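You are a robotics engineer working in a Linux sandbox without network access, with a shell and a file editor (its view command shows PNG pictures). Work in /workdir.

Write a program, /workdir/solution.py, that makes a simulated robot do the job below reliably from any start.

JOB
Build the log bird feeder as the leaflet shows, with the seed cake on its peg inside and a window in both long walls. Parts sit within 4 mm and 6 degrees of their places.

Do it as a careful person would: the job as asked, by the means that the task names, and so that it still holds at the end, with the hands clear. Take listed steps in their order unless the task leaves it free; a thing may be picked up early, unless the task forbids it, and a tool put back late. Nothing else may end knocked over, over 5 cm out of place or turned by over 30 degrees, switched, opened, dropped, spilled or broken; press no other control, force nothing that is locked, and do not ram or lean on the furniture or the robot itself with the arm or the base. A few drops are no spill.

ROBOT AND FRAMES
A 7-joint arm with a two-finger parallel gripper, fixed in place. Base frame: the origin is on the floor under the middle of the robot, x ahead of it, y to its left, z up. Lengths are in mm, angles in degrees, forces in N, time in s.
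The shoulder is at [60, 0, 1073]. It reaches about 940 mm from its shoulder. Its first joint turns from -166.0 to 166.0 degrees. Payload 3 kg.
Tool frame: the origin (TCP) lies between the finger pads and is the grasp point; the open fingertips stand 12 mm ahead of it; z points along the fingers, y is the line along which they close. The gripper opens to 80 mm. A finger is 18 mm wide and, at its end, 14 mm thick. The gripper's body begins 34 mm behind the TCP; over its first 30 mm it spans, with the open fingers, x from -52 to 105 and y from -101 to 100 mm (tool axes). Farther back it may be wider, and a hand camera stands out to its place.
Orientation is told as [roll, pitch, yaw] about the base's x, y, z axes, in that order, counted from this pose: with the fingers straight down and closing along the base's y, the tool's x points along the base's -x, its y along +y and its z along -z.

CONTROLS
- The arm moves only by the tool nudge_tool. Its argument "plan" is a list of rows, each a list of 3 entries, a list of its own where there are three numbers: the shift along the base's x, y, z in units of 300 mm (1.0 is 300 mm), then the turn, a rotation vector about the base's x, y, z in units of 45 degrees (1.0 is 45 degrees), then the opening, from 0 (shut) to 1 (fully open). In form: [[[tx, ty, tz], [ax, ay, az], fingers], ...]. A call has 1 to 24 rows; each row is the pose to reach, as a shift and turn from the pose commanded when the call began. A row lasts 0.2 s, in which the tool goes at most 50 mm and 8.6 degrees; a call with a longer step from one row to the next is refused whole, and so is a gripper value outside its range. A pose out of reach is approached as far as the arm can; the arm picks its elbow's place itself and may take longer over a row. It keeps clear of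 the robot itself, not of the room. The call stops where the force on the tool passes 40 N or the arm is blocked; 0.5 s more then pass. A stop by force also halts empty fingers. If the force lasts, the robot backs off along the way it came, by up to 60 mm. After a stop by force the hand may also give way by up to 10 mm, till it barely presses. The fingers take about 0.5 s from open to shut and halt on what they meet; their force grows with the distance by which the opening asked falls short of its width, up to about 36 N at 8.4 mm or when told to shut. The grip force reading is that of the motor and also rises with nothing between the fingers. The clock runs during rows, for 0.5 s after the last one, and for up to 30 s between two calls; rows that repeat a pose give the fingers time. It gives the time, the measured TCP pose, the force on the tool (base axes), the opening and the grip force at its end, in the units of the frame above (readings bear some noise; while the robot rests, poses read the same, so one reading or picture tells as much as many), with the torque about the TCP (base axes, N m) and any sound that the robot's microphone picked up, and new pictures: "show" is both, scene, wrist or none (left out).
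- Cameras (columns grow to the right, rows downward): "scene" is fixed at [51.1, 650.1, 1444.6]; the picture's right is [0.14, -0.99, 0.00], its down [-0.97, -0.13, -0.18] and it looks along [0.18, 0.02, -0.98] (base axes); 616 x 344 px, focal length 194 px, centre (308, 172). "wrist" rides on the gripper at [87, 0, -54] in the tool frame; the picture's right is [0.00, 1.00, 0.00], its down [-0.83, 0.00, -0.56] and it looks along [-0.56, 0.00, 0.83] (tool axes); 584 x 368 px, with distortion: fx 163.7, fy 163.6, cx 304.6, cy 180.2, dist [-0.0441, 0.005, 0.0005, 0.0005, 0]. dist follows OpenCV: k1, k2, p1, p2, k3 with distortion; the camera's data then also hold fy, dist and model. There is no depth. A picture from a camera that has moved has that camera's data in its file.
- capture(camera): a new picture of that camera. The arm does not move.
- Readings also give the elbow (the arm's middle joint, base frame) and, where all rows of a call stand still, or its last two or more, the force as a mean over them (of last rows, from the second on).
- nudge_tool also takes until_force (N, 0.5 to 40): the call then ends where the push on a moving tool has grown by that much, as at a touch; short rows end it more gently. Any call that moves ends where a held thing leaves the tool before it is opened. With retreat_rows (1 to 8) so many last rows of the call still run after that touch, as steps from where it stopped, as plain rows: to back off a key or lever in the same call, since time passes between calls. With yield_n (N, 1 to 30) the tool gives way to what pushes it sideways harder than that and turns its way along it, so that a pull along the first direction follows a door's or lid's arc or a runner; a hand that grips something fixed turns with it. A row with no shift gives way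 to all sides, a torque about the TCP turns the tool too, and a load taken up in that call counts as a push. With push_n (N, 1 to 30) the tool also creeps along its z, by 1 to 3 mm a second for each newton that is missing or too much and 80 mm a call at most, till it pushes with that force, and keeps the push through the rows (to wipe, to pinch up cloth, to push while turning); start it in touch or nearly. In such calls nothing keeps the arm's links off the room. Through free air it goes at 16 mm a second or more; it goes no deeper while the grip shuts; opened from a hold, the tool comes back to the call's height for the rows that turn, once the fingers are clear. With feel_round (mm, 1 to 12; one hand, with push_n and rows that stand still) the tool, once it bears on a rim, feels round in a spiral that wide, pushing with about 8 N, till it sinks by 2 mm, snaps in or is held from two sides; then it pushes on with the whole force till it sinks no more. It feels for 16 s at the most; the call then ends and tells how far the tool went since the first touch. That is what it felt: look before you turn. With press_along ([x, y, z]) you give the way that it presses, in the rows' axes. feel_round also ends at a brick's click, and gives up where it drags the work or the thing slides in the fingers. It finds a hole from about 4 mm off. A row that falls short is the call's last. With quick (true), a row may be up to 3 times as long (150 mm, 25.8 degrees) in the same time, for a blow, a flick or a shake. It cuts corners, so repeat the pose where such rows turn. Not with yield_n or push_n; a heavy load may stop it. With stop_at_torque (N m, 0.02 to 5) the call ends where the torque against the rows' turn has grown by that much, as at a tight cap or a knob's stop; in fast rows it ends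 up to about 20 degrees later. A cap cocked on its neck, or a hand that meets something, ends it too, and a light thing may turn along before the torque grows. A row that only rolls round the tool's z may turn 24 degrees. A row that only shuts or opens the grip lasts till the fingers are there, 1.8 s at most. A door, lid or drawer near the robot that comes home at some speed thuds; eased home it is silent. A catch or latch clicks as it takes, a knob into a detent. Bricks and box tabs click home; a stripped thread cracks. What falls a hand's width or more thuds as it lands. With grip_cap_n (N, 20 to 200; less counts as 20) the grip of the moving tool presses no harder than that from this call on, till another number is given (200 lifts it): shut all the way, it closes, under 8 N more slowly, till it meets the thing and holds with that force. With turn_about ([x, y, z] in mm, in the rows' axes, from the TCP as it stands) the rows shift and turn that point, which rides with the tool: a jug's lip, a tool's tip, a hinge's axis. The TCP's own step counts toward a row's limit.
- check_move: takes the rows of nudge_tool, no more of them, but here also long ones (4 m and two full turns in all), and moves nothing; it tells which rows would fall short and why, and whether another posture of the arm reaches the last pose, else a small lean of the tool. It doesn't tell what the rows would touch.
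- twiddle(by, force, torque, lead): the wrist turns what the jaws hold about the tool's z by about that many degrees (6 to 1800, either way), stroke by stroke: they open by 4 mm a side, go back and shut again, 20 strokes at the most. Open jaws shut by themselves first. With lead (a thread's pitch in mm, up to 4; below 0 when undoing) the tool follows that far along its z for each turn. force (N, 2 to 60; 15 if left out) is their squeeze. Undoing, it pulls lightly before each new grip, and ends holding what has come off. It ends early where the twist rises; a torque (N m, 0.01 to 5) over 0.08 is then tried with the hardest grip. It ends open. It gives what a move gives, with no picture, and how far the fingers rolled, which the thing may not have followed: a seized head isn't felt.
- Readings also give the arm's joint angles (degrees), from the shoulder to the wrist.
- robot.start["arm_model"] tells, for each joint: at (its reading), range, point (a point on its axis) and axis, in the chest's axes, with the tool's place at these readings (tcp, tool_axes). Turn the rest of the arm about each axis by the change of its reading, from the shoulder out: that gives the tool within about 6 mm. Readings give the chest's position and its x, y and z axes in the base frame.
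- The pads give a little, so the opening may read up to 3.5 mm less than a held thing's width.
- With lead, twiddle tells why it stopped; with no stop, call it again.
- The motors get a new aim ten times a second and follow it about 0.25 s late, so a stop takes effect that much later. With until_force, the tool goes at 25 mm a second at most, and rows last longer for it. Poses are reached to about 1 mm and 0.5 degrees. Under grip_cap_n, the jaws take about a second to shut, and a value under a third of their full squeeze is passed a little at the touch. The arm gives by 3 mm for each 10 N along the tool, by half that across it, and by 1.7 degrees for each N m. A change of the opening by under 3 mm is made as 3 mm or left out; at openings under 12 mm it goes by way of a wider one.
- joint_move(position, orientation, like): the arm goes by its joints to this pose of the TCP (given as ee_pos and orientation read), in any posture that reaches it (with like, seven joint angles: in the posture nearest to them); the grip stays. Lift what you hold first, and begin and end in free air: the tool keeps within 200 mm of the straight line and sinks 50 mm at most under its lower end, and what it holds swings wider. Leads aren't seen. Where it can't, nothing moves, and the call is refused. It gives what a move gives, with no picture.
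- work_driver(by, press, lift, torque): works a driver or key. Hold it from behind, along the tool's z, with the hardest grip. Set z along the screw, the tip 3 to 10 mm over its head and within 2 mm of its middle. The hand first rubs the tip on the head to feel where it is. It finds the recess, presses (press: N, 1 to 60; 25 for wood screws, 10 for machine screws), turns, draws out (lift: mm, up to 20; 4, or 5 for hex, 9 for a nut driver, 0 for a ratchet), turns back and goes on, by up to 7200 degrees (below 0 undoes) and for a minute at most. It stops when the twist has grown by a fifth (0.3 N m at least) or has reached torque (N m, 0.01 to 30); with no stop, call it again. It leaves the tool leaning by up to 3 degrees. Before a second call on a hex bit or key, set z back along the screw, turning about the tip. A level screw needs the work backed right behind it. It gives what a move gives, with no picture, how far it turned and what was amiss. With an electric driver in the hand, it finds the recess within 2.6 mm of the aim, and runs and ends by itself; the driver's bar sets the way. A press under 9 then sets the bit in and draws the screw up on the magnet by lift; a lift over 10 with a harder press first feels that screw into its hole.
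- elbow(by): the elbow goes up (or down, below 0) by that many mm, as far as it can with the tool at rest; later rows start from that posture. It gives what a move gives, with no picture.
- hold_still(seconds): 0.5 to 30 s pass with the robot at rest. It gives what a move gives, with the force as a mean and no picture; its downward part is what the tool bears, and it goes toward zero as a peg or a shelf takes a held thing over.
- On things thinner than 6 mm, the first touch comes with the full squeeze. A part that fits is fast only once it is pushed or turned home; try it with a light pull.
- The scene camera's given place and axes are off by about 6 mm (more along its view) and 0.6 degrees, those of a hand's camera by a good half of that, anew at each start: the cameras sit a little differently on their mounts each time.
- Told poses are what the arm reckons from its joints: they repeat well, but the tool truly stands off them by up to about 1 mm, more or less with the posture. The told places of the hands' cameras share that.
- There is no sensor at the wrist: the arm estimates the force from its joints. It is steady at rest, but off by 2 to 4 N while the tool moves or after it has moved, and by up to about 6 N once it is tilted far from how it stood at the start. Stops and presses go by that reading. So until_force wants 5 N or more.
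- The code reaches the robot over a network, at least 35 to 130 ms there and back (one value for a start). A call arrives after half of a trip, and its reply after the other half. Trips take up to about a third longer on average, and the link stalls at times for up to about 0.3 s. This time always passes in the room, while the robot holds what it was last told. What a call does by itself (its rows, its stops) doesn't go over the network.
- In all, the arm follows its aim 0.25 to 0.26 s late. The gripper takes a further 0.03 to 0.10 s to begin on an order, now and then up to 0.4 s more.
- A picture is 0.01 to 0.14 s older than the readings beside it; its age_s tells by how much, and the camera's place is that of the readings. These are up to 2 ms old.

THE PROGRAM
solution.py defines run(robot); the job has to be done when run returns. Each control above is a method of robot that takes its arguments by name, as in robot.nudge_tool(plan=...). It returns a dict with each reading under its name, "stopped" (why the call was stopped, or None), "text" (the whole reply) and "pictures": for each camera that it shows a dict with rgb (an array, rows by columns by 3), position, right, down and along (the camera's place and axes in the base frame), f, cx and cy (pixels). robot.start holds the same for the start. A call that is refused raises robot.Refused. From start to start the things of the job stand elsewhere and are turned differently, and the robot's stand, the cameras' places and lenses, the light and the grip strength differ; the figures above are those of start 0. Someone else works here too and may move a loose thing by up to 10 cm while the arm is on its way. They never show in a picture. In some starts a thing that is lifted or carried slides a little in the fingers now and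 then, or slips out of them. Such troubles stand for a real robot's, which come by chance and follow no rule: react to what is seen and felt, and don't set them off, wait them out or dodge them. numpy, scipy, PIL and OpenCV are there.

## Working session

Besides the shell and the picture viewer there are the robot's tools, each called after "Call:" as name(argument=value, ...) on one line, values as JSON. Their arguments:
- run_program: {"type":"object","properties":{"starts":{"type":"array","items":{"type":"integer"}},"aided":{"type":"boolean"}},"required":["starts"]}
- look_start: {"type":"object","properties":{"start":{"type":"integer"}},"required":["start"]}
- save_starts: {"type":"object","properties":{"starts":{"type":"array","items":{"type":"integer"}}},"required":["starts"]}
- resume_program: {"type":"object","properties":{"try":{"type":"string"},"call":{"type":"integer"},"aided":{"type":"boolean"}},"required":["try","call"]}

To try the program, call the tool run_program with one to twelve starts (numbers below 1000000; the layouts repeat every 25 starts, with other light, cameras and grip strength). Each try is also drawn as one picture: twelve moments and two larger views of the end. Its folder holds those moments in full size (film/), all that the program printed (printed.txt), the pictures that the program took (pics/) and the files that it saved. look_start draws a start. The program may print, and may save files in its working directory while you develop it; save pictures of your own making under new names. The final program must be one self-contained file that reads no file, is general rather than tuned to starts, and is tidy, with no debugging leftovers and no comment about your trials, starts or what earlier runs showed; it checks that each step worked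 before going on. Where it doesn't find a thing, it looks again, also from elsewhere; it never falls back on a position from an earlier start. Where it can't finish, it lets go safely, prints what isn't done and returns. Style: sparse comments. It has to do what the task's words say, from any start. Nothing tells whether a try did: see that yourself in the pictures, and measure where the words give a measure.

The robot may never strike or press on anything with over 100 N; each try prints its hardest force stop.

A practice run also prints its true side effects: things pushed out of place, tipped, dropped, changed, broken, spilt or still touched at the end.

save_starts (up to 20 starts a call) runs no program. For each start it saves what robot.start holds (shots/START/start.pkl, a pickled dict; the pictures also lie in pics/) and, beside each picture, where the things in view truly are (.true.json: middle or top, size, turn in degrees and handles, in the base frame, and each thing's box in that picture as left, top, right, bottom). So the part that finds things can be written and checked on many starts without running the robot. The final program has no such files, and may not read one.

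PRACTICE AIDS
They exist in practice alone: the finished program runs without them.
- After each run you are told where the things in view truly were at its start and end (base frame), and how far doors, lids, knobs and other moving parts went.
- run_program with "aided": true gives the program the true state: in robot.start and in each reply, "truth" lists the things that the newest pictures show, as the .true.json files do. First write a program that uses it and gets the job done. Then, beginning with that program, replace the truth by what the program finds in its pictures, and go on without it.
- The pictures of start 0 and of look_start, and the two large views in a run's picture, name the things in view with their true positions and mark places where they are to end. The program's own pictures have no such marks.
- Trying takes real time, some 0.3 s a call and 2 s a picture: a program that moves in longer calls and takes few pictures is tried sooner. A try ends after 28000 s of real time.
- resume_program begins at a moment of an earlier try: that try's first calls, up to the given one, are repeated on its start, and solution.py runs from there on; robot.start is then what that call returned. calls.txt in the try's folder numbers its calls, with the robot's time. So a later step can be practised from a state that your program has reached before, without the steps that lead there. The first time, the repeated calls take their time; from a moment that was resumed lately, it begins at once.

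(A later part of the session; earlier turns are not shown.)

```bash
cd /workdir; cat w/show.py; cat w/hooks.py; cat w/dev.py; ls runs/045_start453/pics | tail -70 | head -40
```

```text
"""show.py RUN i j ... : overlays of recorded fits (no indices: list them)"""
from base import *
import sys
def records(run):
    folder=glob.glob(f'/workdir/runs/{run}*')[0]
    rec=pickle.load(open(folder+'/rec.pkl','rb')); start,replies=pickle.load(open(folder+'/replies.pkl','rb'))
    caps=[o['pictures']['wrist'] for n,k,o in replies if n=='capture']
    pics=sorted(glob.glob(folder+'/pics/*_wrist.png'),key=lambda f:int(os.path.basename(f).split('_')[0]))[-len(caps):]
    def get(i):
        r=rec[i]; p=dict(caps[r['pic']-1]); p['rgb']=cv2.imread(pics[r['pic']-1])[:,:,::-1].copy()
        return r,View(p,r['tool'],r['width'],r['mount']),[Part(k,q) for k,q,_ in r['parts']]
    return rec,get
if __name__=='__main__':
    rec,get=records(sys.argv[1])
    if len(sys.argv)==2: print(' | '.join('%d %s %s'%(i,r['tag'],''.join(k[:7] for k,_,w in r['parts'] if w=='me')) for i,r in enumerate(rec)))
    else:
        K=float(os.environ.get('K',2)); crop=tuple(map(int,os.environ.get('C','20,300,140,470').split(','))); ims=[]
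        for i in map(int,sys.argv[2:]):
            r,v,P=get(i); ims.append(overlay(v,P if not os.environ.get('RAW') else [],K,crop))
        sheet(ims,min(len(ims),int(os.environ.get('N',2))),'/workdir/w/a.png')
_S.step = None
_wrap(Builder, "work_on", lambda b, k: k != _S.step and not b.carried and (_checkpoint(b, k), setattr(_S, "step", k)))
_wrap(Builder, "survey", None, lambda b, c, r: L("survey z %.2f" % b.scene.table, V6(np.eye(4), b.arm.mount), "floor", b.scene.floor.middle, "%.1f" % heading(b.scene.floor.pose[:, 0]), " ".join("%s:%.0f" % (p.kind[:7], 100 * p.score) for p in b.scene.loose)))
_wrap(Builder, "pick", lambda b, g: L("pick", g.part.kind, g.part.middle.round(), "c%.1f" % g.cost, GD(g.tool), "open %.0f" % g.opening), lambda b, c, r, g: r or L("  PICK FAILED", b.arm.width))
_wrap(Builder, "still_there", lambda b, p, v: p.pose, lambda b, c, r, p, v: (L("  there", r, p.kind, "%.2f" % p.score, V6(c, p.pose)), _rec("there", b, v, p)))
_wrap(Builder, "track_held", lambda b, v: b.held, lambda b, c, r, v: (L("  held %.2f" % b.carried.score, V6(c, b.held), "w", b.arm.width), _rec("held", b, v, b.carried)))
_fh = fit_house
def fit_house(*a): r = _fh(*a); _S.hs = getattr(_S, "hs", []) + [round(r[0], 2)]; return r
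_wrap(Builder, "track_house", lambda b, v: (setattr(_S, "hs", []), b.scene.floor.pose)[1], lambda b, c, r, v: L("  house", r, _S.hs, V6(c, b.scene.floor.pose)))
_wrap(Builder, "slot_pose", None, lambda b, c, r, k, s, v: (L("  slot", V6(b.scene.floor.pose @ s, r)), _rec("slot", b, v, b.carried)))
_wrap(Builder, "check_seat", lambda b, p, v: (_S.__dict__.update(sv=v), p.pose)[1], lambda b, c, r, p, v: (L("  seated" if p in b.scene.house else "  NOT SEATED", "%.2f" % p.score, V6(b.scene.floor.pose @ p.slot, p.pose)), _rec("seated", b, v, p)))
_wrap(Builder, "set_aside", lambda b, k: L("  SET ASIDE"))
def _miss(b): return [(k[0], b.lacking(k)) for k in FAMILIES if b.lacking(k)]
_wrap(Builder, "search", lambda b, a: (L("  SEARCH", _miss(b), a), list(b.scene.loose))[1], lambda b, c, r, a: L("  SEARCHED", [(p.kind, p.middle.round(), round(p.score, 2), p.pose[2, :3], p.propped) for p in b.scene.loose if p not in c], "missing", _miss(b)))
def _spot(b, c, r, views, *a):
    L("   spotted", len(views), a[1:], [(p.kind, p.middle.round(), round(p.score, 2), p.pose[2, :3], p.propped) for p in r])
    b.scene.loose += r
    for v in views[:4]: _rec("spot", b, v, r[0] if r else None)
    b.scene.loose = [p for p in b.scene.loose if p not in r]
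    _S.nspot = getattr(_S, "nspot", 0) + 1
    pickle.dump(dict(scene=b.scene, mat=b.mat, views=[(v.n, v.tool, v.w) for v in views], mount=b.arm.mount, args=a), open(f"spot_{_S.nspot}.pkl", "wb"))
_wrap(Builder, "spot_missing", None, _spot)
_wrap(Builder, "find_house", lambda b: b.scene.floor.pose, lambda b, c, r: L("  HOUSE MOVED", V6(c, b.scene.floor.pose)))
_wrap(Builder, "review", None, lambda b, c, r, v, k: r and (L("  GONE", [(p.kind, p.middle) for p in r]), _rec("gone", b, v)))
_wrap(Builder, "back_off", lambda b, p, a: L("  BACK OFF", V6(p, b.arm.pose), b.arm.width))
def _ins(b, seat, *a): _S.seat = seat; _S.b = b; L("  insert from", V6(seat, b.arm.pose @ b.held))
def _ins2(b, c, r, seat, *a): _S.seat = None; L("  inserted" if r < a[0].play + 0.5 else "  INSERT FAILED", "%.1f" % r)
_wrap(Builder, "insert", _ins, _ins2)
_S.seat = None
def _run2(a, c, r, poses, **k):
    if _S.seat is not None: L("    ", "down" if k else "ring", V6(_S.seat, a.pose @ _S.b.held), _S.last["wrist_force"])
_wrap(Arm, "run", None, _run2)
_wrap(Arm, "grip", None, lambda a, c, r, o, **k: o or L("  grip", a.width, _S.last["finger_force"]))
_wrap(Arm, "straighten", lambda a: _S.last["joint angles"], lambda a, c, r: L("  straighten", c, _S.last["joint angles"]))
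_wrap(Builder, "travel", None, lambda b, c, r, g: r or L("  TRAVEL FAILED", polar(g), polar(b.arm.pose), _S.last["joint angles"], [_S.last[k] for k in _S.last if "reach" in k]))
_wrap(Builder, "look_at", None, lambda b, c, r, *a: None)
_wrap(Builder, "track_held", lambda b, v: b.held, lambda b, c, r, v: (abs(V6(c, b.held)).max() > 7 or b.carried.score < 0.35) and L("  SLID", b.carried.kind, "%.2f" % b.carried.score, V6(c, b.held)))
_wrap(Builder, "inspect", lambda b: L("  CHECK") if b.unfinished() else _checkpoint(b, 10))
_wrap(Builder, "supported", None, lambda b, c, r, *a: r or L("  supported False"))
_fs = fit_seat
def fit_seat(kind, seat, views, *a): r = _fs(kind, seat, views, *a); L("    seat" if len(views) == 1 else "    CHECK again", kind, "%.2f" % r.score, V6(seat, r.pose), "%.1f" % norm(r.skin - apply(seat, r.shape.skin)).max()); return r
_wrap(Builder, "push", lambda b, g: (L("  DRAG", g.part.kind, g.part.middle, g.slide, GD(g.part.pose @ g.tool)), g.part.pose)[1], lambda b, c, r, g: L("  DRAGGED", gap(c, g.part.pose), g.part in b.scene.loose))


# ======== development harness (not part of the final program)
import sys, types, pickle, time, glob, os, traceback
np.set_printoptions(precision=2, suppress=True, linewidth=220)
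_m = types.ModuleType("sol"); _m.__dict__.update(globals()); sys.modules["sol"] = _m
for _c in list(globals().values()):
    if isinstance(_c, type) and _c.__module__ == __name__: _c.__module__ = "sol"
_log = open("log.txt", "w"); _S = types.SimpleNamespace(calls=0, pics=0, t=0, b=None, rec=[], t0=time.time(), tag="", replies=[])
OPT = dict(w.split("=") for w in open("/workdir/dev.txt").read().split()); START = os.getcwd().split("start")[-1]
def L(*a): print("%4d %4.0f %4.0f" % (_S.calls, _S.t, time.time() - _S.t0), *a, file=_log, flush=True)
def V6(a, b): d = inv(a) @ b; return np.concatenate(gap(np.eye(4), d))
def GD(t):
    r = Rotation.from_matrix((t @ DOWN)[:3, :3]).as_euler("xyz", degrees=True)
    return "at %s dir %s close %s" % (t[:3, 3].round(), t[:3, 2], t[:3, 1])
def strip(o): return {**o, "pictures": {c: {**p, "rgb": None} for c, p in o.get("pictures", {}).items()}}
class Proxy:
    def __init__(s, r): s.r = r; s.start = r.start; s.Refused = r.Refused
    def __getattr__(s, n):
        f = getattr(s.r, n)
        def g(**k):
            o = f(**k); _S.calls += 1; _S.t = o.get("t", _S.t)
            if n == "capture": _S.pics += 1
            if o.get("stopped") and "as much as was asked" not in o["stopped"]: L("STOP", o["stopped"], o["ee_pos"], o["wrist_force"], o["width"])
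            for key in o:
                if "sound" in key or "hear" in key: L("SOUND", o[key])
            if n != "capture": _S.last = o
            _S.replies.append((n, k, strip(o)))
            return o
        return g
def _wrap(cls, name, before=None, after=None):
    f = getattr(cls, name)
    def g(s, *a, **k):
        c = before(s, *a, **k) if before else None
        r = f(s, *a, **k)
        if after: after(s, c, r, *a, **k)
        return r
    setattr(cls, name, g)
def _rec(tag, b, view, part=None):
    _S.rec.append(dict(tag=tag, pic=view.n, tool=view.tool, width=view.w, mount=view.mount.copy(), mat=b.mat, table=b.scene.table,
                       parts=[(p.kind, p.pose.copy(), "me" if p is part else "house" if p in b.scene.house else "loose") for p in b.scene.others(None)]))
def _look(s, c, v): v.n, v.w = _S.pics, s.width
_wrap(Arm, "look", None, _look)
def _checkpoint(b, step):
    st = dict(scene=b.scene, mat=b.mat, arm={k: v for k, v in b.arm.__dict__.items() if k != "robot"}, step=step, calls=_S.calls, t=_S.t)
    pickle.dump(st, open(f"cp_{step}.pkl", "wb")); pickle.dump(_S.rec, open("rec.pkl", "wb")); L("=== STEP", step, STEPS[step][0] if step < len(STEPS) else "end")
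exec(open("/workdir/w/hooks.py").read())
_run = run
def run(robot):
    robot = Proxy(robot); _S.t = robot.start["t"]
    try:
        if robot.start["t"] > 1:
            folder, step = open("/workdir/resume.txt").read().split()
            st = pickle.load(open(f"/workdir/runs/{folder}/cp_{step}.pkl", "rb"))
            def survey(b):
                b.scene, b.mat = st["scene"], st["mat"]; b.arm.__dict__.update(st["arm"]); _S.calls = st["calls"]
            Builder.survey = survey
        elif "skip" in OPT:
            st = pickle.load(open(sorted(f for r in OPT["skip"].split(",") for f in glob.glob(f"/workdir/runs/{r}_start{START}/cp_0.pkl"))[-1], "rb"))
            def survey(b):
                b.scene, b.mat, b.arm.mount = st["scene"], st["mat"], st["arm"]["mount"]
                b.swing(450, heading(b.scene.floor.middle - SHOULDER)); b.arm.straighten(); b.arm.look()
            Builder.survey = survey
        Part.propped = Part.doubtful = False
        if "until" in OPT:
            left = Builder.unfinished
            Builder.unfinished = lambda b: {k: n for k, n in left(b).items() if k <= int(OPT["until"])}
        if "exp" in OPT: exec(open("/workdir/w/" + OPT["exp"]).read(), globals())
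        _run(robot)
    except Exception:
        L(traceback.format_exc()); raise
    finally:
        pickle.dump((strip(robot.start), _S.replies), open("replies.pkl", "wb")); pickle.dump(_S.rec, open("rec.pkl", "wb")); L("END pics", _S.pics)
        print("real %.0f s, %d pictures" % (time.time() - _S.t0, _S.pics))
234_wrist.json
234_wrist.png
236_wrist.json
236_wrist.png
241_wrist.json
241_wrist.png
245_wrist.json
245_wrist.png
247_wrist.json
247_wrist.png
253_wrist.json
253_wrist.png
255_wrist.json
255_wrist.png
260_wrist.json
260_wrist.png
262_wrist.json
262_wrist.png
268_wrist.json
268_wrist.png
271_wrist.json
271_wrist.png
276_wrist.json
276_wrist.png
280_wrist.json
280_wrist.png
284_wrist.json
284_wrist.png
286_wrist.json
286_wrist.png
288_wrist.json
288_wrist.png
290_wrist.json
290_wrist.png
293_wrist.json
293_wrist.png
295_wrist.json
295_wrist.png
297_wrist.json
297_wrist.png
```

```bash
cd /workdir; sed -n 1,330p src/b_vision.py
```

```text
# ---------------------------------------------------------------- pictures

CAMERA = np.array([86.6, 0, -53.7])
PADS = np.array([(4.4, 45.5, 1.6), (4.4, -45.5, 1.6)])
TONES = np.array([[0.267, 0.267, 0.267], [1, 0, -1], [1, -1, 0]], np.float32)


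def finger_solids(width, pad=0.0):
    solids = []
    for d in (1, -1):
        inner = width / 2 - pad
        outer = width / 2 + pad
        solids.append(box((-9 - pad, 9 + pad), (d * inner, d * (outer + 14.5)), (-6.5 - pad, 12 + pad)))
        solids.append(box((-10 - pad, 10 + pad), (d * (inner + 4), d * (outer + 26.5)), (-36, -5))
                      + [plane((0, d * 18, 11), (0, d * (outer + 15.5), -6))])
    return solids


class Blocker(Shape):
    """A shape that only ever stands in the way."""

    def __init__(self, solids, low, high):
        self.solids, self.low, self.high = [np.array(s, float) for s in solids], np.array(low), np.array(high)


class View:
    """A picture of the hand camera; `mount` holds the shared correction of the camera's place."""

    def __init__(self, picture, tool, width, mount):
        self.lens, self.mount = {k: v for k, v in picture.items() if k != "rgb"}, mount
        axes = np.array([picture[k] for k in ("right", "down", "along")]).T
        self.told = shift(*picture["position"])
        self.told[:3, :3] = Rotation.from_matrix(axes).as_matrix()
        self.tool = moved(tool, self.told[:3, 3] - apply(tool, CAMERA))
        self.image = cv2.GaussianBlur(picture["rgb"].astype(np.int16) * 64, (0, 0), 0.6)
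        self.hand = Blocker(finger_solids(width, 1.5) + [box((-24, 24), (-110, 110), (-100, -33))],
                            (-25, -110, -100), (25, 110, 15))

    @property
    def pose(self):
        return self.told @ self.mount

    @property
    def eye(self):
        return self.pose[:3, 3]

    def project(self, points):
        p = self.lens
        local = apply(inv(self.pose), points)
        depth = np.maximum(local[..., 2], 1e-3)
        x, y = np.clip(local[..., 0] / depth, -3, 3), np.clip(local[..., 1] / depth, -3, 3)
        k1, k2, p1, p2, k3 = p.get("dist", np.zeros(5))
        r2 = x * x + y * y
        scale = 1 + r2 * (k1 + r2 * (k2 + r2 * k3))
        return np.stack([(x * scale + 2 * p1 * x * y + p2 * (r2 + 2 * x * x)) * p["f"] + p["cx"],
                         (y * scale + p1 * (r2 + 2 * y * y) + 2 * p2 * x * y) * p.get("fy", p["f"]) + p["cy"]], -1)

    def framed(self, pixels, border=5):
        rows, columns = self.image.shape[:2]
        x, y = pixels[..., 0], pixels[..., 1]
        return (x > border) & (y > border) & (x < columns - 1 - border) & (y < rows - 1 - border)

    def sees(self, points, bodies=()):
        """Which points lie in the picture, hidden neither by the hand nor by the bodies."""
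        seen = np.nonzero(self.framed(self.project(points)))[0]
        for shape, pose in [(self.hand, self.tool)] + [(b.shape, b.pose) for b in bodies]:
            back = inv(pose)
            seen = seen[~shape.hides(apply(back, points[seen]), apply(back, self.eye))]
        return seen

    def colours(self, pixels, how=cv2.INTER_LINEAR):
        return cv2.remap(self.image, pixels.astype(np.float32), None, how) / np.float32(64)

    def overlook(self, points):
        """The colours at a grid of points, and how steeply they are seen; 0 where they aren't."""
        pixels, rays = self.project(points), self.eye - points
        fingertips = self.project(apply(self.tool, (11, 0, 14)))[1] - 4
        steepness = rays[..., 2] / np.sqrt(np.einsum("...a,...a", rays, rays))
        return self.colours(pixels), np.float32(steepness * (self.framed(pixels, 2) & (pixels[..., 1] < fingertips)))

    def edge_strength(self, pixels, normals, reach):
        """The picture's gradient across each edge point, in half pixels out to `reach`."""
        steps = np.arange(-np.ceil(reach) - 1, np.ceil(reach) + 1.1, 0.5)
        line = pixels[:, None] + steps[:, None] * normals[:, None]
        side = 0.8 * normals[:, None, ::-1] * (1, -1)
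        profile = sum(self.colours(line + d * side, cv2.INTER_CUBIC) for d in (1, -1)) @ TONES.T / 2
        return steps[1:-1], norm(profile[:, 2:] - profile[:, :-2])

    def find_edges(self, pixels, normals, reach):
        steps, strength = self.edge_strength(pixels, normals, reach)
        inner = strength[:, 1:-1]
        peaks = np.where((inner >= strength[:, :-2]) & (inner > strength[:, 2:]), inner, 0)
        best = (np.sqrt(peaks) * np.exp(-(steps[1:-1] / reach) ** 2)).argmax(1)
        rows = np.arange(len(best))
        a, b, c = (strength[rows, best + k] for k in range(3))
        return steps[best + 1] + 0.5 * np.clip(0.5 * (a - c) / np.minimum(a - 2 * b + c, -1e-6), -1, 1), peaks[rows, best]


class Part:
    def __init__(self, kind, pose):
        self.kind, self.pose, self.score = kind, pose, 0.0
        self.step = self.slot = None
        self.propped = self.doubtful = False

    @property
    def shape(self):
        return SHAPES[self.kind]

    @property
    def middle(self):
        return apply(self.pose, self.shape.middle)

    @property
    def skin(self):
        return apply(self.pose, self.shape.skin)

    def near(self, others, margin=60):
        return [o for o in others if o is not self and norm(o.middle - self.middle) < o.shape.radius + self.shape.radius + margin]


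def visible_edges(part, view, others):
    shape = part.shape
    towards = apply(inv(part.pose), view.eye) - shape.points
    outline = ((shape.left * towards).sum(1) > 0) != ((shape.right * towards).sum(1) > 0)
    chosen = np.nonzero(outline | ~shape.rounded)[0]
    return chosen[view.sees(apply(part.pose, shape.points[chosen]), [part] + part.near(others))]


def edge_geometry(part, view, chosen):
    """Edge points, their pixels and normals in the picture, and pixels moved per mm along each base axis."""
    points = apply(part.pose, part.shape.points[chosen])
    pixels = view.project(points)
    rates = (view.project(points[:, None] + 0.05 * np.eye(3)) - pixels[:, None]) / 0.05
    along = np.einsum("na,nab->nb", part.shape.along[chosen] @ part.pose[:3, :3].T, rates)
    normals = along[:, ::-1] * (-1, 1) / (norm(along)[:, None] + 1e-9)
    return points, pixels, normals, np.einsum("nab,nb->na", rates, normals)


def edge_terms(part, view, chosen, reach):
    points, pixels, normals, rates = edge_geometry(part, view, chosen)
    error, strength = view.find_edges(pixels, normals, reach)
    weight = np.minimum(strength / 14, 1) ** 2 * np.maximum(1 - (error / reach) ** 2, 0) ** 2 / (1 + (error / (0.35 * reach)) ** 2)
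    return points, rates, error, weight


def twist_rates(points, rates, centre):
    return np.hstack([rates, np.radians(np.cross(points - centre, rates))])


FLAT, PROPPED = np.array([20, 20, 1e-3, 1e-3, 1e-3, 20]), np.array([20, 20, 4, 4, 4, 20])


def fit(parts, views, others=(), reaches=(4, 3, 2, 1.5), slack=FLAT, axes=np.eye(3)):
    """Moves the parts as one onto their edges in the pictures; `slack` is their freedom along and about `axes`."""
    basis = np.kron(np.eye(2), axes)
    stiffness = basis @ np.diag(1 / np.asarray(slack, float) ** 2) @ basis.T
    total = np.zeros(6)
    for i, reach in enumerate(reaches):
        if i == 0 or reach >= 3 and len(parts) == 1 or i == len(reaches) - 2:
            seen = [(part, view, visible_edges(part, view, [*parts, *others])) for part in parts for view in views]
        lhs, rhs, middle = stiffness.copy(), -stiffness @ total, parts[0].middle
        for part, view, chosen in seen:
            if len(chosen):
                points, rates, error, weight = edge_terms(part, view, chosen, reach)
                jacobian = twist_rates(points, rates, middle)
                lhs += jacobian.T @ (jacobian * weight[:, None])
                rhs += jacobian.T @ (weight * error)
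        step = np.linalg.solve(lhs, rhs)
        total += step
        for part in parts:
            part.pose = shift(*middle + step[:3]) @ turn(step[3:]) @ shift(*-middle) @ part.pose


def locate_camera(views):
    """A first guess of the camera's place on its mount, from where the dark pads of the open fingers show."""
    view, spots = views[0], []
    pads, brightest = apply(view.tool, PADS), np.max([v.image[..., 1] for v in views], axis=0)
    for x, y in view.project(pads).astype(int):
        window = brightest[y - 40:y + 40, x - 50:x + 50]
        _, _, stats, centres = cv2.connectedComponentsWithStats(np.uint8(window < 0.7 * window.min() + 0.3 * np.median(window)))
        spots.append(centres[1 + stats[1:, cv2.CC_STAT_AREA].argmax()] + (x - 50, y - 40))

    def misfit(place):
        view.mount[:3, 3] = place
        return (view.project(pads) - spots).ravel()

    misfit(least_squares(misfit, np.zeros(3)).x)


def calibrate(parts, views, table, reaches, stiffness=0.3):
    """Fits the camera's mount, the table's height and the parts lying on it together; returns that height."""
    mount, place = views[0].mount, shift(*views[0].mount[:3, 3])
    prior = np.repeat([stiffness, 20 + 10 * stiffness], 3)
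    for i, reach in enumerate(reaches):
        if i % 2 == 0:
            seen = [(k, view, visible_edges(part, view, parts)) for k, part in enumerate(parts) for view in views
                    if norm(part.middle - view.eye) < 2.2 * (view.eye[2] - table)]
        size = 7 + 3 * len(parts)
        lhs, rhs = np.eye(size) * 0.01, np.zeros(size)
        lhs[:6, :6] += np.diag(prior)
        rhs[:6] -= prior * np.concatenate(gap(place, mount))
        for k, view, chosen in seen:
            if len(chosen):
                points, rates, error, weight = edge_terms(parts[k], view, chosen, reach)
                camera = -twist_rates(points, rates, view.eye) @ np.kron(np.eye(2), view.pose[:3, :3])
                jacobian = np.hstack([camera, twist_rates(points, rates, parts[k].middle)[:, [2, 0, 1, 5]]])
                index = np.r_[:7, 7 + 3 * k:10 + 3 * k]
                lhs[np.ix_(index, index)] += jacobian.T @ (jacobian * weight[:, None])
                rhs[index] += jacobian.T @ (weight * error)
        step = np.linalg.solve(lhs, rhs)
        mount[:] = mount @ shift(*step[:3]) @ turn(step[3:6])
        table += step[6]
        for part, (dx, dy, yaw) in zip(parts, step[7:].reshape(-1, 3)):
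            middle = part.middle
            part.pose = shift(*middle + (dx, dy, step[6])) @ turn(Z, yaw) @ shift(*-middle) @ part.pose
    return table


# ---------------------------------------------------------------- finding parts

# Hue and its tolerance, then the ranges of saturation and of brightness, all relative to the table's mat.
HUES = {PALE: (57, 9, (0.33, 1.2), (-0.5, 1)), BOARD: (56, 9, (0.36, 1.2), (-0.6, 0.6)), RUST: (42, 9, (0.42, 1.6), (-1.6, 0.35)),
        DARK: (42, 20, (0.15, 0.5), (-1.5, -0.1)), SEED: (66, 10, (0.22, 0.8), (-0.3, 1)), RED: (4, 18, (0.5, 3), (-2.5, 0)),
        GREEN: (130, 35, (0.25, 2), (-2, 0.2)), MAT: (0, 1e4, (-1, 0.03), (-1, 1)), PAPER: (50, 25, (0.14, 0.3), (0, 1))}
CELL = 3.0
SHADE = 0.8
HOUSE, FOUND, SURE = 0.2, 0.3, 0.55  # the least evidence for the house, for a part, and for a part beyond doubt


def tint(rgb, mat):
    logs = np.log(np.maximum(rgb, 4) / mat).astype(np.float32)
    red, blue = logs[..., 0] - logs[..., 1], logs[..., 2] - logs[..., 1]
    return np.degrees(np.arctan2(-blue, red)), np.hypot(red, blue), logs[..., 1]


def likeness(tints, hue, shade=0.0):
    angle, saturation, brightness = tints
    centre, spread, (dull, vivid), (dim, bright) = HUES[hue]
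    outside = (np.maximum(np.maximum(dull - saturation, saturation - vivid), 0) / 0.07) ** 2
    outside += (np.maximum(np.maximum(dim - shade - brightness, brightness - bright), 0) / 0.2) ** 2
    return np.exp(-outside - (wrap(angle - centre) / spread) ** 4 / 2)


def resting(kind, roll=0, pitch=0):
    """The part's pose when it lies at the origin, rolled about its length or stood on end."""
    pose = turn(Y, pitch) @ turn(X, roll)
    corners = apply(pose, SHAPES[kind].corners)
    middle = apply(pose, SHAPES[kind].middle)
    return shift(-middle[0], -middle[1], -corners[:, 2].min()) @ pose


def grid(low, high, height, cell):
    x, y = np.meshgrid(*(np.arange(a, b, cell) for a, b in zip(low, high)))
    return np.dstack([x, y, np.full(x.shape, height)])


class Mosaic:
    """The table from above, put together from the views that look at each spot most steeply."""

    def __init__(self, views, low, high, height, cell=CELL):
        self.low, self.cell, self.points = np.array(low, float), cell, grid(low, high, height, cell)
        self.rgb, self.steepness = np.zeros(self.points.shape, np.float32), np.zeros(self.points.shape[:2], np.float32)
        total = self.steepness + np.float32(1e-20)
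        for view in views:
            rows, columns = self.cells(view.eye + np.outer((-1.7, 1.7), X + Y) * (view.eye[2] - height))
            window = np.s_[rows[0]:rows[1] + 1, columns[0]:columns[1] + 1]
            rgb, steepness = view.overlook(self.points[window])
            weight = steepness ** 14
            self.rgb[window] += rgb * weight[..., None]
            total[window] += weight
            self.steepness[window] = np.maximum(self.steepness[window], steepness)
        self.rgb /= total[..., None]

    def covered(self, parts, margin):
        """The cells within `margin` of the parts' outlines."""
        mask = np.zeros(self.rgb.shape[:2], np.uint8)
        for part in parts:
            corners = (apply(part.pose, part.shape.corners)[:, :2] - self.low) / self.cell
            cv2.fillConvexPoly(mask, cv2.convexHull(np.round(corners * 16).astype(np.int32)), 1, shift=4)
        return cv2.distanceTransform(1 - mask, cv2.DIST_L2, 5) <= margin / self.cell

    def cells(self, points):
        index = np.round((np.asarray(points)[..., :2] - self.low) / self.cell).astype(int)
        return np.clip(index[..., 1], 0, len(self.rgb) - 1), np.clip(index[..., 0], 0, self.rgb.shape[1] - 1)


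def footprint_kernels(shape, pose):
    """For each colour of the part's top, a kernel that rewards it inside and punishes it around."""
    half = int(shape.radius / CELL) + 5
    top = np.full((2 * half + 1,) * 2, -1)
    spots = apply(pose, shape.spots)
    upward = np.nonzero(shape.normals @ pose[2, :3] > 0.3)[0]
    for k in upward[np.argsort(spots[upward, 2])]:
        column, row = np.round(spots[k, :2] / CELL).astype(int) + half
        top[row - 1:row + 2, column - 1:column + 2] = shape.hues[k]
    outline = cv2.convexHull(np.round((apply(pose, shape.corners)[:, :2] / CELL + half) * 16).astype(np.int32))
    body = cv2.fillConvexPoly(np.zeros(top.shape, np.uint8), outline, 1, shift=4)
    ring = (cv2.dilate(body, np.ones((7, 7))) - cv2.dilate(body, np.ones((3, 3)))).astype(np.float32)
    ring[:, ~body.any(0)] *= body.sum(1).max() / body.sum(0).max() / 2 + 0.5
    kernels = {hue: ((top == hue) & (body > 0)).astype(np.float32) for hue in set(top[body > 0]) - {-1}}
    kernels = {hue: k for hue, k in kernels.items() if k.sum() > 0.08 * body.sum()}
    main = max(kernels, key=lambda hue: kernels[hue].sum())
    kernels = {hue: k / k.sum() / len(kernels) for hue, k in kernels.items()}
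    kernels[main] -= 0.7 * ring / ring.sum()
    return kernels


def best_matches(mosaic, maps, kernels, yaws, count, apart, least=0.3):
    best, best_yaw = np.full(mosaic.rgb.shape[:2], -1, np.float32), np.zeros(mosaic.rgb.shape[:2])
    for yaw in yaws:
        score = 0
        for hue, kernel in kernels.items():
            spin = cv2.getRotationMatrix2D((len(kernel) // 2,) * 2, -float(yaw), 1)
            score = score + cv2.filter2D(maps[hue], -1, cv2.warpAffine(kernel, spin, kernel.shape), borderType=cv2.BORDER_CONSTANT)
        best_yaw[score > best] = yaw
        best = np.maximum(best, score)
    for _ in range(count):
        cell = np.unravel_index(best.argmax(), best.shape)
        if best[cell] < least:
            return
        yield mosaic.points[cell][:2], best_yaw[cell]
        offset = (mosaic.points - mosaic.points[cell]) @ turn(Z, best_yaw[cell])[:3, :3]
        best[(abs(offset[..., 0]) < apart[0]) & (abs(offset[..., 1]) < apart[1])] = -1


def edge_share(parts, views, others):
    """The share of the parts' edges that the pictures show, with most weight on the least supported direction."""
    found, expected = np.zeros((3, 3)), np.eye(3) * 1e-3
```

```bash
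cd /workdir; sed -n 330,600p src/b_vision.py; cat src/d_arm.py
```

```text
    found, expected = np.zeros((3, 3)), np.eye(3) * 1e-3
    for part, view in itertools.product(parts, views):
        chosen = visible_edges(part, view, [*parts, *others])
        if len(chosen) >= 10:
            points, pixels, normals, rates = edge_geometry(part, view, chosen)
            error, strength = view.find_edges(pixels, normals, 2)
            jacobian = twist_rates(points, rates, parts[0].middle)[:, [0, 1, 5 if parts[0].kind != "cake" else 2]] / np.median(norm(rates))
            expected += jacobian.T @ jacobian
            found += jacobian.T @ (jacobian * (np.clip(strength / 4 - 0.5, 0, 1) * np.exp(-(error / 0.9) ** 2))[:, None])
    shares = np.linalg.eigvals(np.linalg.solve(expected, found)).real
    return float(shares.min() + shares.mean()) / 2


def visible_faces(part, view, others):
    """Points on the faces that the picture should show, and their colours."""
    spots, normals = apply(part.pose, part.shape.spots), part.shape.normals @ part.pose[:3, :3].T
    facing = np.nonzero((normals * (view.eye - spots)).sum(1) > 0.4 * norm(view.eye - spots))[0]
    facing = facing[view.sees(spots[facing], [part] + part.near(others))]
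    return spots[facing], part.shape.hues[facing]


def colour_share(parts, views, others, mat):
    """The share of the parts' faces that show their colours."""
    matches = [[0]]
    for part, view in itertools.product(parts, views):
        spots, hues = visible_faces(part, view, [*parts, *others])
        if len(spots):
            tints = tint(view.colours(view.project(spots)[None])[0], mat)
            matches += [likeness(tints, hue, SHADE)[hues == hue] for hue in set(hues)]
    return float(np.concatenate(matches).mean())


def evidence(parts, views, others, mat):
    return edge_share(parts, views, others) * colour_share(parts, views, others, mat)


def nearest_views(views, point, count):
    views = [v for v in views if len(v.sees(point + 20 * np.array([X, -X, Y, -Y]))) > 2]
    return sorted(views, key=lambda v: norm(v.eye - point))[:count]


def overlap(a, b):
    return bool(a.near([b], 0)) and (b.shape.distance(apply(inv(b.pose) @ a.pose, a.shape.spots)) < 1.5).mean() > 0.08


def refit(part, views, others, mat):
    """Fits a loose part to the views and scores it."""
    scale = max([1] + [300 / norm(v.eye - part.middle) for v in views])
    slack = (PROPPED if part.propped or abs(part.pose[2, 0]) > 0.9 else FLAT) * (1, 1, 1, 1, 1, 1e-4 if part.kind == "cake" else 1)
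    fit([part], views, others, (4 * scale, 3 * scale, 3, 2, 1.5), slack)
    part.score = evidence([part], views, others, mat)
    return part


def settle(part, views, others, mat):
    return refit(part, nearest_views(views, part.middle, 3), others, mat)


def prop(part, others, table):
    """Lifts a part that lies on the table onto the others in its way, to the line that bears its middle highest."""
    xs = np.linspace(-1, 1, 20) * part.shape.high[0]
    points = (np.vstack([p.skin for p in others]) - (*part.middle[:2], table)) @ turn(Z, heading(part.pose[:, 0]))[:3, :3]
    points = points[abs(points[:, 1]) < 7]
    tops = np.array([points[abs(points[:, 0] - x) < 4.5, 2].max(initial=0) for x in xs])
    slopes = (tops[10:] - tops[:10, None]) / (xs[10:] - xs[:10, None])
    heights = tops[10:] - slopes * xs[10:]
    tilt = np.degrees(np.arctan(slopes.flat[heights.argmax()]))
    part.pose, part.propped = moved(part.pose, heights.max() * Z, tilt * np.cross(part.pose[:3, 0], Z)), True
    return part


def guesses(family, spot, yaw, table):
    for kind, roll in family:
        for flip in (0, 180) if kind in ("floor", "roof half") or roll % 180 else (0,):
            yield Part(kind, shift(spot[0], spot[1], table) @ turn(Z, yaw + flip) @ resting(kind, roll))


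def freedom(part, views, others, table, mat):
    """The share of the ground just round the part that shows no unknown wood."""
    outline = np.vstack([part.skin[::25] * (1, 1, 0) + (dx, dy, table) for dx in (-10, 10) for dy in (-10, 10)])
    pixels = [(view, view.project(outline[view.sees(outline, [part] + part.near(others))])) for view in nearest_views(views, part.middle, 3)]
    return np.concatenate([[1]] + [warmth(view.colours(seen[None])[0], mat) < 0.42 for view, seen in pixels if len(seen)]).mean()


def tell_window(part, views, others, mat):
    """Settles on which side a window log is cut out, by what shows through it; it stays doubtful if the views don't tell."""
    wood = {}
    for kind, z in (("notch-up log", 21.5), ("notch-down log", 2.5)):
        gap_points, shares = np.array(list(itertools.product(np.linspace(-22, 22, 9), (-4, 0, 4), [z]))), [[0.5] * 6]
        for view in nearest_views(views, part.middle, 8):
            eye = apply(inv(part.pose), view.eye)
            beyond = gap_points + 40 * (gap_points - eye) / norm(gap_points - eye)[:, None]
            clear = apply(part.pose, gap_points[~np.any([SHAPES[kind].hides(beyond + d * Y, eye) for d in (1.5, -1.5)], axis=0)])
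            pixels = view.project(clear[view.sees(clear, part.near(others))])
            shares += [likeness(tint(view.colours(pixels[None])[0], mat), RUST, SHADE)] if len(pixels) else []
        wood[kind] = np.concatenate(shares).mean()
    part.doubtful = np.ptp(list(wood.values())) < 0.35
    part.kind = part.kind if part.doubtful else min(wood, key=wood.get)


def identify(part, family, views, others, table, mat):
    """The member of the family that fits best about where this part lies."""
    tried = []
    for nudge in ((0, 0), (0, 7), (0, -7), (10, 0), (-10, 0), (0, 13), (0, -13)):
        yaw = heading(part.pose[:, 0])
        for guess in guesses(family, part.middle + turn(Z, yaw)[:3, :2] @ nudge, yaw, table):
            tried.append(settle(prop(guess, others, table) if part.propped else guess, views, others, mat))
        best = max(tried, key=lambda p: p.score)
        if best.score > SURE:
            break
        part = best if best.score > FOUND else part
    if best.score < SURE:
        best.score *= min(freedom(best, views, others, table, mat) / 0.9, 1) ** 4
    if piece(best.kind) == "window log":
        tell_window(best, views, others, mat)
    return best


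def distinct(parts, known):
    """The best of the parts first, without those that stand in another's place."""
    kept = []
    for part in sorted(parts, key=lambda p: -p.score):
        if not any(overlap(part, p) or overlap(p, part) for p in [*kept, *known]):
            kept.append(part)
    return kept


def candidates(kind, roll, count, views, low, high, table, mat, known, lift=0):
    """Spots and headings where the colours of a part show, if it lies this high over the table."""
    shape, rest = SHAPES[kind], resting(kind, roll)
    extent = np.ptp(apply(rest, shape.corners), axis=0)
    mosaic = Mosaic(views, low, high, table + lift + (10 if kind == "roof half" else min(0.7 * extent[2], 24)))
    kernels, tints, unclaimed = footprint_kernels(shape, rest), tint(mosaic.rgb, mat), ~mosaic.covered(known, 3)
    maps = {hue: likeness(tints, hue) * np.maximum(unclaimed, 0.5 * (lift > 0)) for hue in kernels}
    yaws = [0] if kind == "cake" else np.arange(0, 360 if kind in ("floor", "roof half") or roll % 180 else 180, 4)
    return best_matches(mosaic, maps, kernels, yaws, count, extent * (0.5, 0.8, 0))


def detect(family, count, views, low, high, table, mat, known=(), least=0.2, lifts=(0,)):
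    """Finds up to `count` parts on the table or, with lifts, on the known ones; a family lists look-alikes as (kind, roll)."""
    found = []
    for (kind, roll), lift in itertools.product(family, lifts):
        for spot, yaw in candidates(kind, roll, 2 * count + 2, views, low, high, table, mat, known, lift) if roll % 90 == 0 else ():
            found += [settle(prop(p, known, table) if lift else p, views, known, mat) for p in guesses([(kind, roll)], spot, yaw, table)]
    chosen = distinct([p for p in found if p.score > least / 5], known)[:count + 4]
    for k, part in enumerate(chosen):
        others = [p for p in chosen if p is not part and p.score > FOUND / 2] + list(known)
        chosen[k] = identify(part, family, views, others, table, mat)
    return distinct([p for p in chosen if p.score > least], known)[:count]


def fit_house(house, moves, views, others, mat):
    """The evidence for the house and its parts as fitted, from the best of the moves."""
    trials = [[Part(p.kind, move @ p.pose) for p in house] for move in moves]
    for trial in trials:
        fit(trial, views, trial[0].near(others), (6, 4, 2.5, 1.5), (3, 3, 0.3, 1e-3, 1e-3, 2))
    return max(((evidence(trial, views, others, mat), trial) for trial in trials), key=lambda pair: pair[0])


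def fit_seat(kind, seat, views, others, mat):
    """A part as it sits in its seat, or on top of it, or leans there."""
    trials = []
    for height, pitch, roll in ((0, 0, 0), (6, 0, 0), (3, 3, 0), (3, -3, 0), (1, 0, 10), (1, 0, -10), (2.5, 0, 20), (2.5, 0, -20)):
        trial = Part(kind, moved(seat, height * Z) @ shift(z=10) @ turn(Y, pitch) @ turn(X, roll) @ shift(z=-10))
        fit([trial], views, others, (5, 3, 2, 1.5), (2, 2, 2, 1, 2, 1), seat[:3, :3])
        trial.score = evidence([trial], views, others, mat)
        trials.append(trial)
    return max(trials, key=lambda p: p.score + 0.05 * (p is trials[0]))


def house_moves(house, view, others, mat, count):
    """Shifts and turns on the table that bring the house's colours to where the picture shows them, the best first."""
    centre, floor, options = house[0].middle, house[0].shape, []
    tints = tint(view.image / np.float32(64), mat)
    maps = np.array([cv2.GaussianBlur(likeness(tints, hue, SHADE), (0, 0), 2) for hue in range(len(HUES))])
    offsets = grid((-132, -132), (133, 133), 0, 6).reshape(-1, 3)
    rim = np.array([(x, y, 0) for x, y in itertools.product(*np.linspace(floor.low - 9, floor.high + 9, 16).T[:2])])
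    rim = rim[floor.distance(rim) > 8]
    for yaw in range(-60, 61, 5):
        spin = shift(*centre) @ turn(Z, yaw) @ shift(*-centre)
        turned = [Part(p.kind, spin @ p.pose) for p in house]
        spots, hues = map(np.concatenate, zip(*(visible_faces(p, view, turned + others) for p in turned)))
        around = apply(turned[0].pose, rim)
        around, every = around[view.sees(around, turned + others)], len(spots) // 150 + 1
        spots, hues = np.vstack([spots[::every], around]), np.concatenate([hues[::every], np.full(len(around), MAT)])
        pixels = view.project(spots + offsets[:, None])
        x, y = np.moveaxis(np.int32(pixels * view.framed(pixels)[..., None]), -1, 0)
        scores = maps[hues, y, x].mean(1)
        options.append((scores.max(), shift(*offsets[scores.argmax()]) @ spin))
    return [move for _, move in sorted(options, key=lambda option: -option[0])[:count]]


def find_leaflet(views, low, high, table, mat, facing):
    """The leaflet, in a list; it stands like a tent and is found by its lower edge on the mat."""
    mosaic = Mosaic(views, low, high, table + 5)
    maps = {hue: likeness(tint(mosaic.rgb, mat), hue) for hue in (PAPER, MAT)}
    x, y = np.meshgrid(*[np.arange(-80, 81) * CELL] * 2)
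    sheet = (abs(x) < 210) & (y > 0) & (y < 40)
    around = (abs(x) < 235) & (y > -20) & (y < 40) & ~sheet
    sheet, around = np.float32(sheet / sheet.sum()), np.float32(around / around.sum())
    kernels = {PAPER: sheet - around, MAT: around - sheet}
    for spot, yaw in best_matches(mosaic, maps, kernels, facing - 90 + np.arange(-60, 61, 2), 1, (0, 0), 0.8):
        leaflet = Part("leaflet", shift(*spot, table) @ turn(Z, yaw))
        fit([leaflet], sorted(views, key=lambda v: norm(v.eye - leaflet.pose[:3, 3]))[:5], reaches=(6, 4, 3, 2))
        return [leaflet]
    return []


class Ground:
    """The extent of the mat, and points that outline unknown things on it."""

    def __init__(self, views, low, high, table, mat, known):
        self.mosaic = Mosaic(views, low, high, table, 6.0)
        claimed = np.any([self.mosaic.covered([p], np.clip(0.6 * p.shape.high[2], 12, 30)) for p in known], axis=0)
        bare = (likeness(tint(self.mosaic.rgb, mat), MAT) > 0.5) & (self.mosaic.steepness > 0.6)
        _, labels = cv2.connectedComponents(cv2.erode(np.uint8(bare), np.ones((3, 3))))
        beside = labels[self.mosaic.covered(known[:1], 60) & (labels > 0)]
        outline = cv2.convexHull(cv2.findNonZero(np.uint8(labels == np.bincount(beside, minlength=2).argmax())))
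        self.mat = cv2.fillConvexPoly(np.zeros_like(labels, np.uint8), outline, 1) > 0
        heights, misfits = np.r_[8:80:8, 80:280:20], []
        solid = unknown = self.mat & ~claimed
        for height in heights:
            rgb, steepness = map(np.array, zip(*(view.overlook(np.resize(self.mosaic.points[solid] + height * Z, (solid.sum() // 500 + 1, 500, 3)))
                                                 for view in views)))
            rgb, seen = rgb.reshape(len(views), -1, 3)[:, :solid.sum()], steepness.reshape(len(views), -1)[:, :solid.sum()] > 0.45
            colours, spread, filled = np.log(rgb + 10), np.full(solid.shape, 0.4), solid.copy()
            colours -= (colours * seen[..., None]).sum(0) / (seen.sum(0)[..., None] + 1e-6)
            spread[solid] = np.minimum(((norm(colours) * seen).sum(0) + 0.05) / np.maximum(seen.sum(0) - 1, 0.1), 0.4)
            filled[solid] = ~((likeness(tint(rgb, mat), MAT) > 0.5) & seen).any(0)
            solid, unknown = filled, filled if height == heights[0] else unknown
            misfits.append(np.where(solid, cv2.blur(spread * unknown, (7, 7)), np.inf))
        tops = cv2.dilate(np.float32(heights[np.argmin(misfits, axis=0)] * unknown), np.ones((3, 3)))
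        self.clutter = self.mosaic.points[unknown] + np.outer(tops[unknown] + 8, Z)

    def explain(self, part):
        """Forgets the unknown things that were this part."""
        points = apply(inv(part.pose), self.clutter * (1, 1, 0) + part.middle * Z)
        self.clutter = self.clutter[part.shape.distance(points) > 24]

    def holds(self, points):
        return self.mat[self.mosaic.cells(points)].all(-1)


def warmth(rgb, mat):
    red, _, blue = np.moveaxis(rgb / mat, -1, 0)
    return (red - blue) / (red + 0.16)


def table_height(views, low, high, mat):
    """The height at which the views agree best on the wooden things."""
    def agreement(height):
        rgb, steepness = map(np.array, zip(*(view.overlook(grid(low, high, height, 8.0)) for view in views)))
        seen = steepness > 0.6
        warm = np.clip(warmth(rgb, mat) - 0.23, 0, 0.2) * seen
        pairs = warm.sum(0) ** 2 - (warm ** 2).sum(0)
        return pairs.sum() / (((warm ** 2).sum(0) * (seen.sum(0) - 1)).sum() + 1e-6)

    rough = max(np.arange(560, views[0].eye[2] - 150, 20), key=agreement)
    return max(rough + np.arange(-16, 17, 2), key=agreement) - 10


def find_table(views, low, high):
    """The table's height and the colour of its grey mat; the hand's white body shows the light's colour."""
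    grey = np.median([view.image[-8:, 250:350] for view in views], axis=(0, 1, 2)) / 64 * (0.68, 0.73, 0.76)
    table = table_height(views, low, high, grey)
    mosaic = Mosaic(views, low, high, table, 6.0)
    around = cv2.blur(np.float32(warmth(mosaic.rgb, grey) > 0.33), (20, 20)) > 0.15
    plain = np.vstack([mosaic.rgb[around & (tint(mosaic.rgb, grey)[1] < 0.1) & (mosaic.steepness > 0.6)], grey])
    return table, np.median(plain[plain[:, 1] >= np.percentile(plain[:, 1], 35)], axis=0)


# ---------------------------------------------------------------- the arm

OVERVIEW = SHOULDER[2] - 8


def polar(pose):
    roll, pitch, _ = Rotation.from_matrix((pose @ DOWN)[:3, :3]).as_euler("xyz", degrees=True)
    offset = pose[:3, 3] - SHOULDER
    return np.array([norm(offset[:2]), heading(offset), pose[2, 3], twist(pose), pitch, roll])


def from_polar(radius, azimuth, height, yaw=0, pitch=0, roll=0):
    return (shift(*SHOULDER[:2], height) @ turn(Z, azimuth) @ shift(radius)
            @ turn(Z, yaw) @ turn(Y, pitch) @ turn(X, roll) @ DOWN)


def arc(start, goal, pull=0):
    """Poses a row apart on a way round the shoulder, pulled towards it in the middle; a tilted hand is set upright to swing round."""
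    a, b = polar(start), polar(goal)
    swung = abs(b[3] - a[3]) > 40 and max(norm(a[4:]), norm(b[4:])) > 25

    def pose(t):
        radius, azimuth, height, yaw, pitch, roll = a + (b - a) * t
        if swung:
            yaw = np.interp(t, (0.15, 0.85), (a[3], b[3]))
            pitch, roll = a[4:] * max(1 - 4 * t, 0) + b[4:] * max(4 * t - 3, 0)
        return from_polar(max(radius - pull * np.sin(np.pi * t), min(a[0], b[0], 360)), azimuth, height, yaw, pitch, roll)

    def poses(count):
        return np.array([pose(t) for t in np.linspace(0, 1, count + 1)])

    return poses(int(10.5 * max(rows_between(*pair) for pair in itertools.pairwise(poses(10)))) + 1)


def rows_between(start, goal, pace=45):
    step, rotvec = gap(start, goal)
    return max(norm(step) / pace, norm(rotvec) / 8)


def upright_posture(pose):
    """Roughly the joint angles that reach the pose with the elbow on top."""
    radius, azimuth, height, yaw = polar(pose)[:4]
    wrist = np.array([radius - 88, height + 207 - SHOULDER[2]])
    lean, bend = 75.4 - heading(wrist) - corner(UPPER_ARM, norm(wrist), FOREARM), 206.8 - corner(UPPER_ARM, FOREARM, norm(wrist))
    return [float(a) for a in (azimuth, lean, 0, bend, 0, 180 - lean - bend, -yaw)]


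class Arm:
    """Keeps track of the commanded pose; poses are those that the hand camera's place implies."""

    def __init__(self, robot):
        self.robot, self.mount, self.offset, self.opening = robot, np.eye(4), np.zeros(3), 80.0
        self.read(robot.start)
        self.aim = self.pose.copy()

    def read(self, reply):
        roll, pitch, yaw = reply["orientation"]
        self.pose = shift(*self.offset + reply["ee_pos"]) @ turn(Z, yaw) @ turn(Y, pitch) @ turn(X, roll) @ DOWN
        self.width, self.squeeze = reply["width"], reply["finger_force"]
        self.stopped, self.joints = reply["stopped"], reply["joint angles"]

    def run(self, poses, **options):
        """One call through these poses; False if it was stopped or fell short."""
        plan = [[(step / 300).tolist(), (rotvec / 45).tolist(), self.opening / 80]
                for step, rotvec in (gap(self.aim, pose) for pose in poses)]
        self.read(self.robot.nudge_tool(plan=plan, **options))
        line, swing = gap(self.aim, poses[-1])
        miss, tilt = gap(poses[-1], self.pose)
        arrived = not self.stopped and norm(miss) < 5 and norm(tilt) < 3
        if self.stopped and "until_force" in options and norm(line) > 0.5:
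            share = np.clip(1 + miss @ line / (line @ line), 0, 1)
            self.aim = moved(self.aim, share * line, share * swing)
        else:
            self.aim = poses[-1] if arrived else self.pose.copy()
        return arrived

    def move(self, *goals, pace=45.0, **options):
        poses = []
        for start, goal in zip((self.aim,) + goals, goals):
            step, rotvec = gap(start, goal)
            count = int(rows_between(start, goal, pace)) + 1
            poses += [moved(start, step * k / count, rotvec * k / count) for k in range(1, count + 1)]
        return all(self.run(poses[k:k + 24], **options) for k in range(0, len(poses), 24))

    def rise(self, height, **options):
        return self.move(moved(self.aim, height * Z), **options)

    def straighten(self):
        """Brings the elbow back on top, high over the table; a wrist that has flipped over is first bent outward."""
        radius, azimuth, _, yaw = polar(self.aim)[:4]
        flipped = abs(self.joints[4]) > 100 and self.joints[5] < 0
        self.move(moved(self.aim, (OVERVIEW - self.aim[2, 3]) * Z, -50 * flipped * turn(Z, azimuth)[:3, 1]))
        goal = from_polar(np.clip(radius, 400, 750), azimuth, OVERVIEW, np.clip(yaw, -90, 180))
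        angles = Rotation.from_matrix((goal @ DOWN)[:3, :3]).as_euler("xyz", degrees=True)
        with contextlib.suppress(self.robot.Refused):
            self.read(self.robot.joint_move(position=(goal[:3, 3] - self.offset).tolist(), orientation=angles.tolist(),
                                            like=upright_posture(goal)))
            self.aim = self.pose.copy()

    def grip(self, opening):
        self.opening = min(opening, 80.0)
        if not self.run([self.aim] * 3):
            self.run([self.aim] * 2)

    def look(self):
        view = View(self.robot.capture(camera="wrist")["pictures"]["wrist"], self.pose, self.width, self.mount)
        change = view.tool[:3, 3] - self.pose[:3, 3]
        self.offset, self.aim, self.pose = self.offset + change, moved(self.aim, change), view.tool
        return view
```

```bash
cd /workdir/w; cat base.py; python3 show.py 045_start453 | tr '|' '\n' | tail -32 | tr '\n' '|'
```

```text
import json,time,glob,pickle,os
exec(''.join(open(f).read() for f in sorted(glob.glob('/workdir/src/[a-y]_*.py'))))
np.set_printoptions(precision=2,suppress=True,linewidth=200)
def tool(r): return shift(*r['ee_pos'])@turn(Z,r['orientation'][2])@turn(Y,r['orientation'][1])@turn(X,r['orientation'][0])@turn(Y,180)
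def truth(s):
    th={}
    for c in ['scene','wrist']:
        f=f'/workdir/shots/{s}/pics/000_{c}.true.json'
        if os.path.exists(f):
            for t in json.load(open(f))['things']: th[(t['name'],tuple(t['centre']))]=t
    out=[]
    for t in th.values():
        k={'feeder floor':'floor','seed cake':'cake'}.get(t['name'],t['name']);P=shift(*t['centre'][:2],740)@turn(Z,t['yaw'])
        if k=='floor':P=P@shift(0,15,0)
        if k=='roof half':P=P@turn(Z,-90)
        if k=='window log':k='notch-down log' if t['tilt']>90 else 'notch-up log'
        out.append(Part(k,P))
    return out
def load(s): return pickle.load(open(glob.glob(f'/workdir/runs/00[89]_start{s}/shots.pkl')[0],'rb'))
def sheet(ims,nc,fn):
    ims=list(ims)
    while len(ims)%nc: ims.append(np.zeros_like(ims[0]))
    cv2.imwrite(fn,np.vstack([np.hstack(ims[i:i+nc]) for i in range(0,len(ims),nc)])[:,:,::-1])
def overlay(v,parts,k=2,crop=(0,300,100,510),col=(0,255,255)):
    a,b,c,d=crop;im=cv2.resize((v.image[a:b,c:d]//64).astype(np.uint8),None,fx=k,fy=k,interpolation=cv2.INTER_CUBIC)
    for p in parts:
        for u in v.project(apply(p.pose,p.shape.points[visible_edges(p,v,parts)])):
            cv2.circle(im,(int(round((u[0]-c+.5)*k-.5)),int(round((u[1]-a+.5)*k-.5))),1 if k>2 else 0,col,-1)
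    return im
def detected(s):
    D,z,mat,M=pickle.load(open(f'/workdir/w/det{s}.pkl','rb'));P=[]
    for k,p,sc in D:
        if k=='window log':
            k='notch-up log'
            if p[2,2]<0:k='notch-down log';p=p@shift(0,0,24)@turn(X,180)
        q=Part(k,p);q.score=sc;P.append(q)
    out=[]
    for ks,n in [(['floor'],1),(['roof half'],2),(['cake'],1),(['ridge'],1),(['perch'],1),(['notch-up log','notch-down log','gable'],6),(['short log'],6)]:
        out+=[p for p in P if p.kind in ks][:n]
    return out,z,mat,M
 47 slot  | 48 seated notch-d | 49 there notch-d | 50 held notch-d | 51 spot notch-u | 52 there notch-d | 53 held notch-d | 54 held notch-d | 55 there notch-d | 56 there notch-d | 57 held notch-d | 58 held notch-d | 59 there notch-d | 60 there notch-d | 61 spot  | 62 spot  | 63 spot  | 64 spot  | 65 spot  | 66 spot  | 67 spot  | 68 spot  | 69 spot  | 70 spot  | 71 spot  | 72 spot  | 73 spot  | 74 spot  | 75 spot  | 76 spot  | 77 spot  | 78 spot |
```

```bash
cd /workdir/w; K=1.6 C=0,330,100,500 N=2 python3 show.py 045_start453 59 60 61 63
```

```text
(no output)
```

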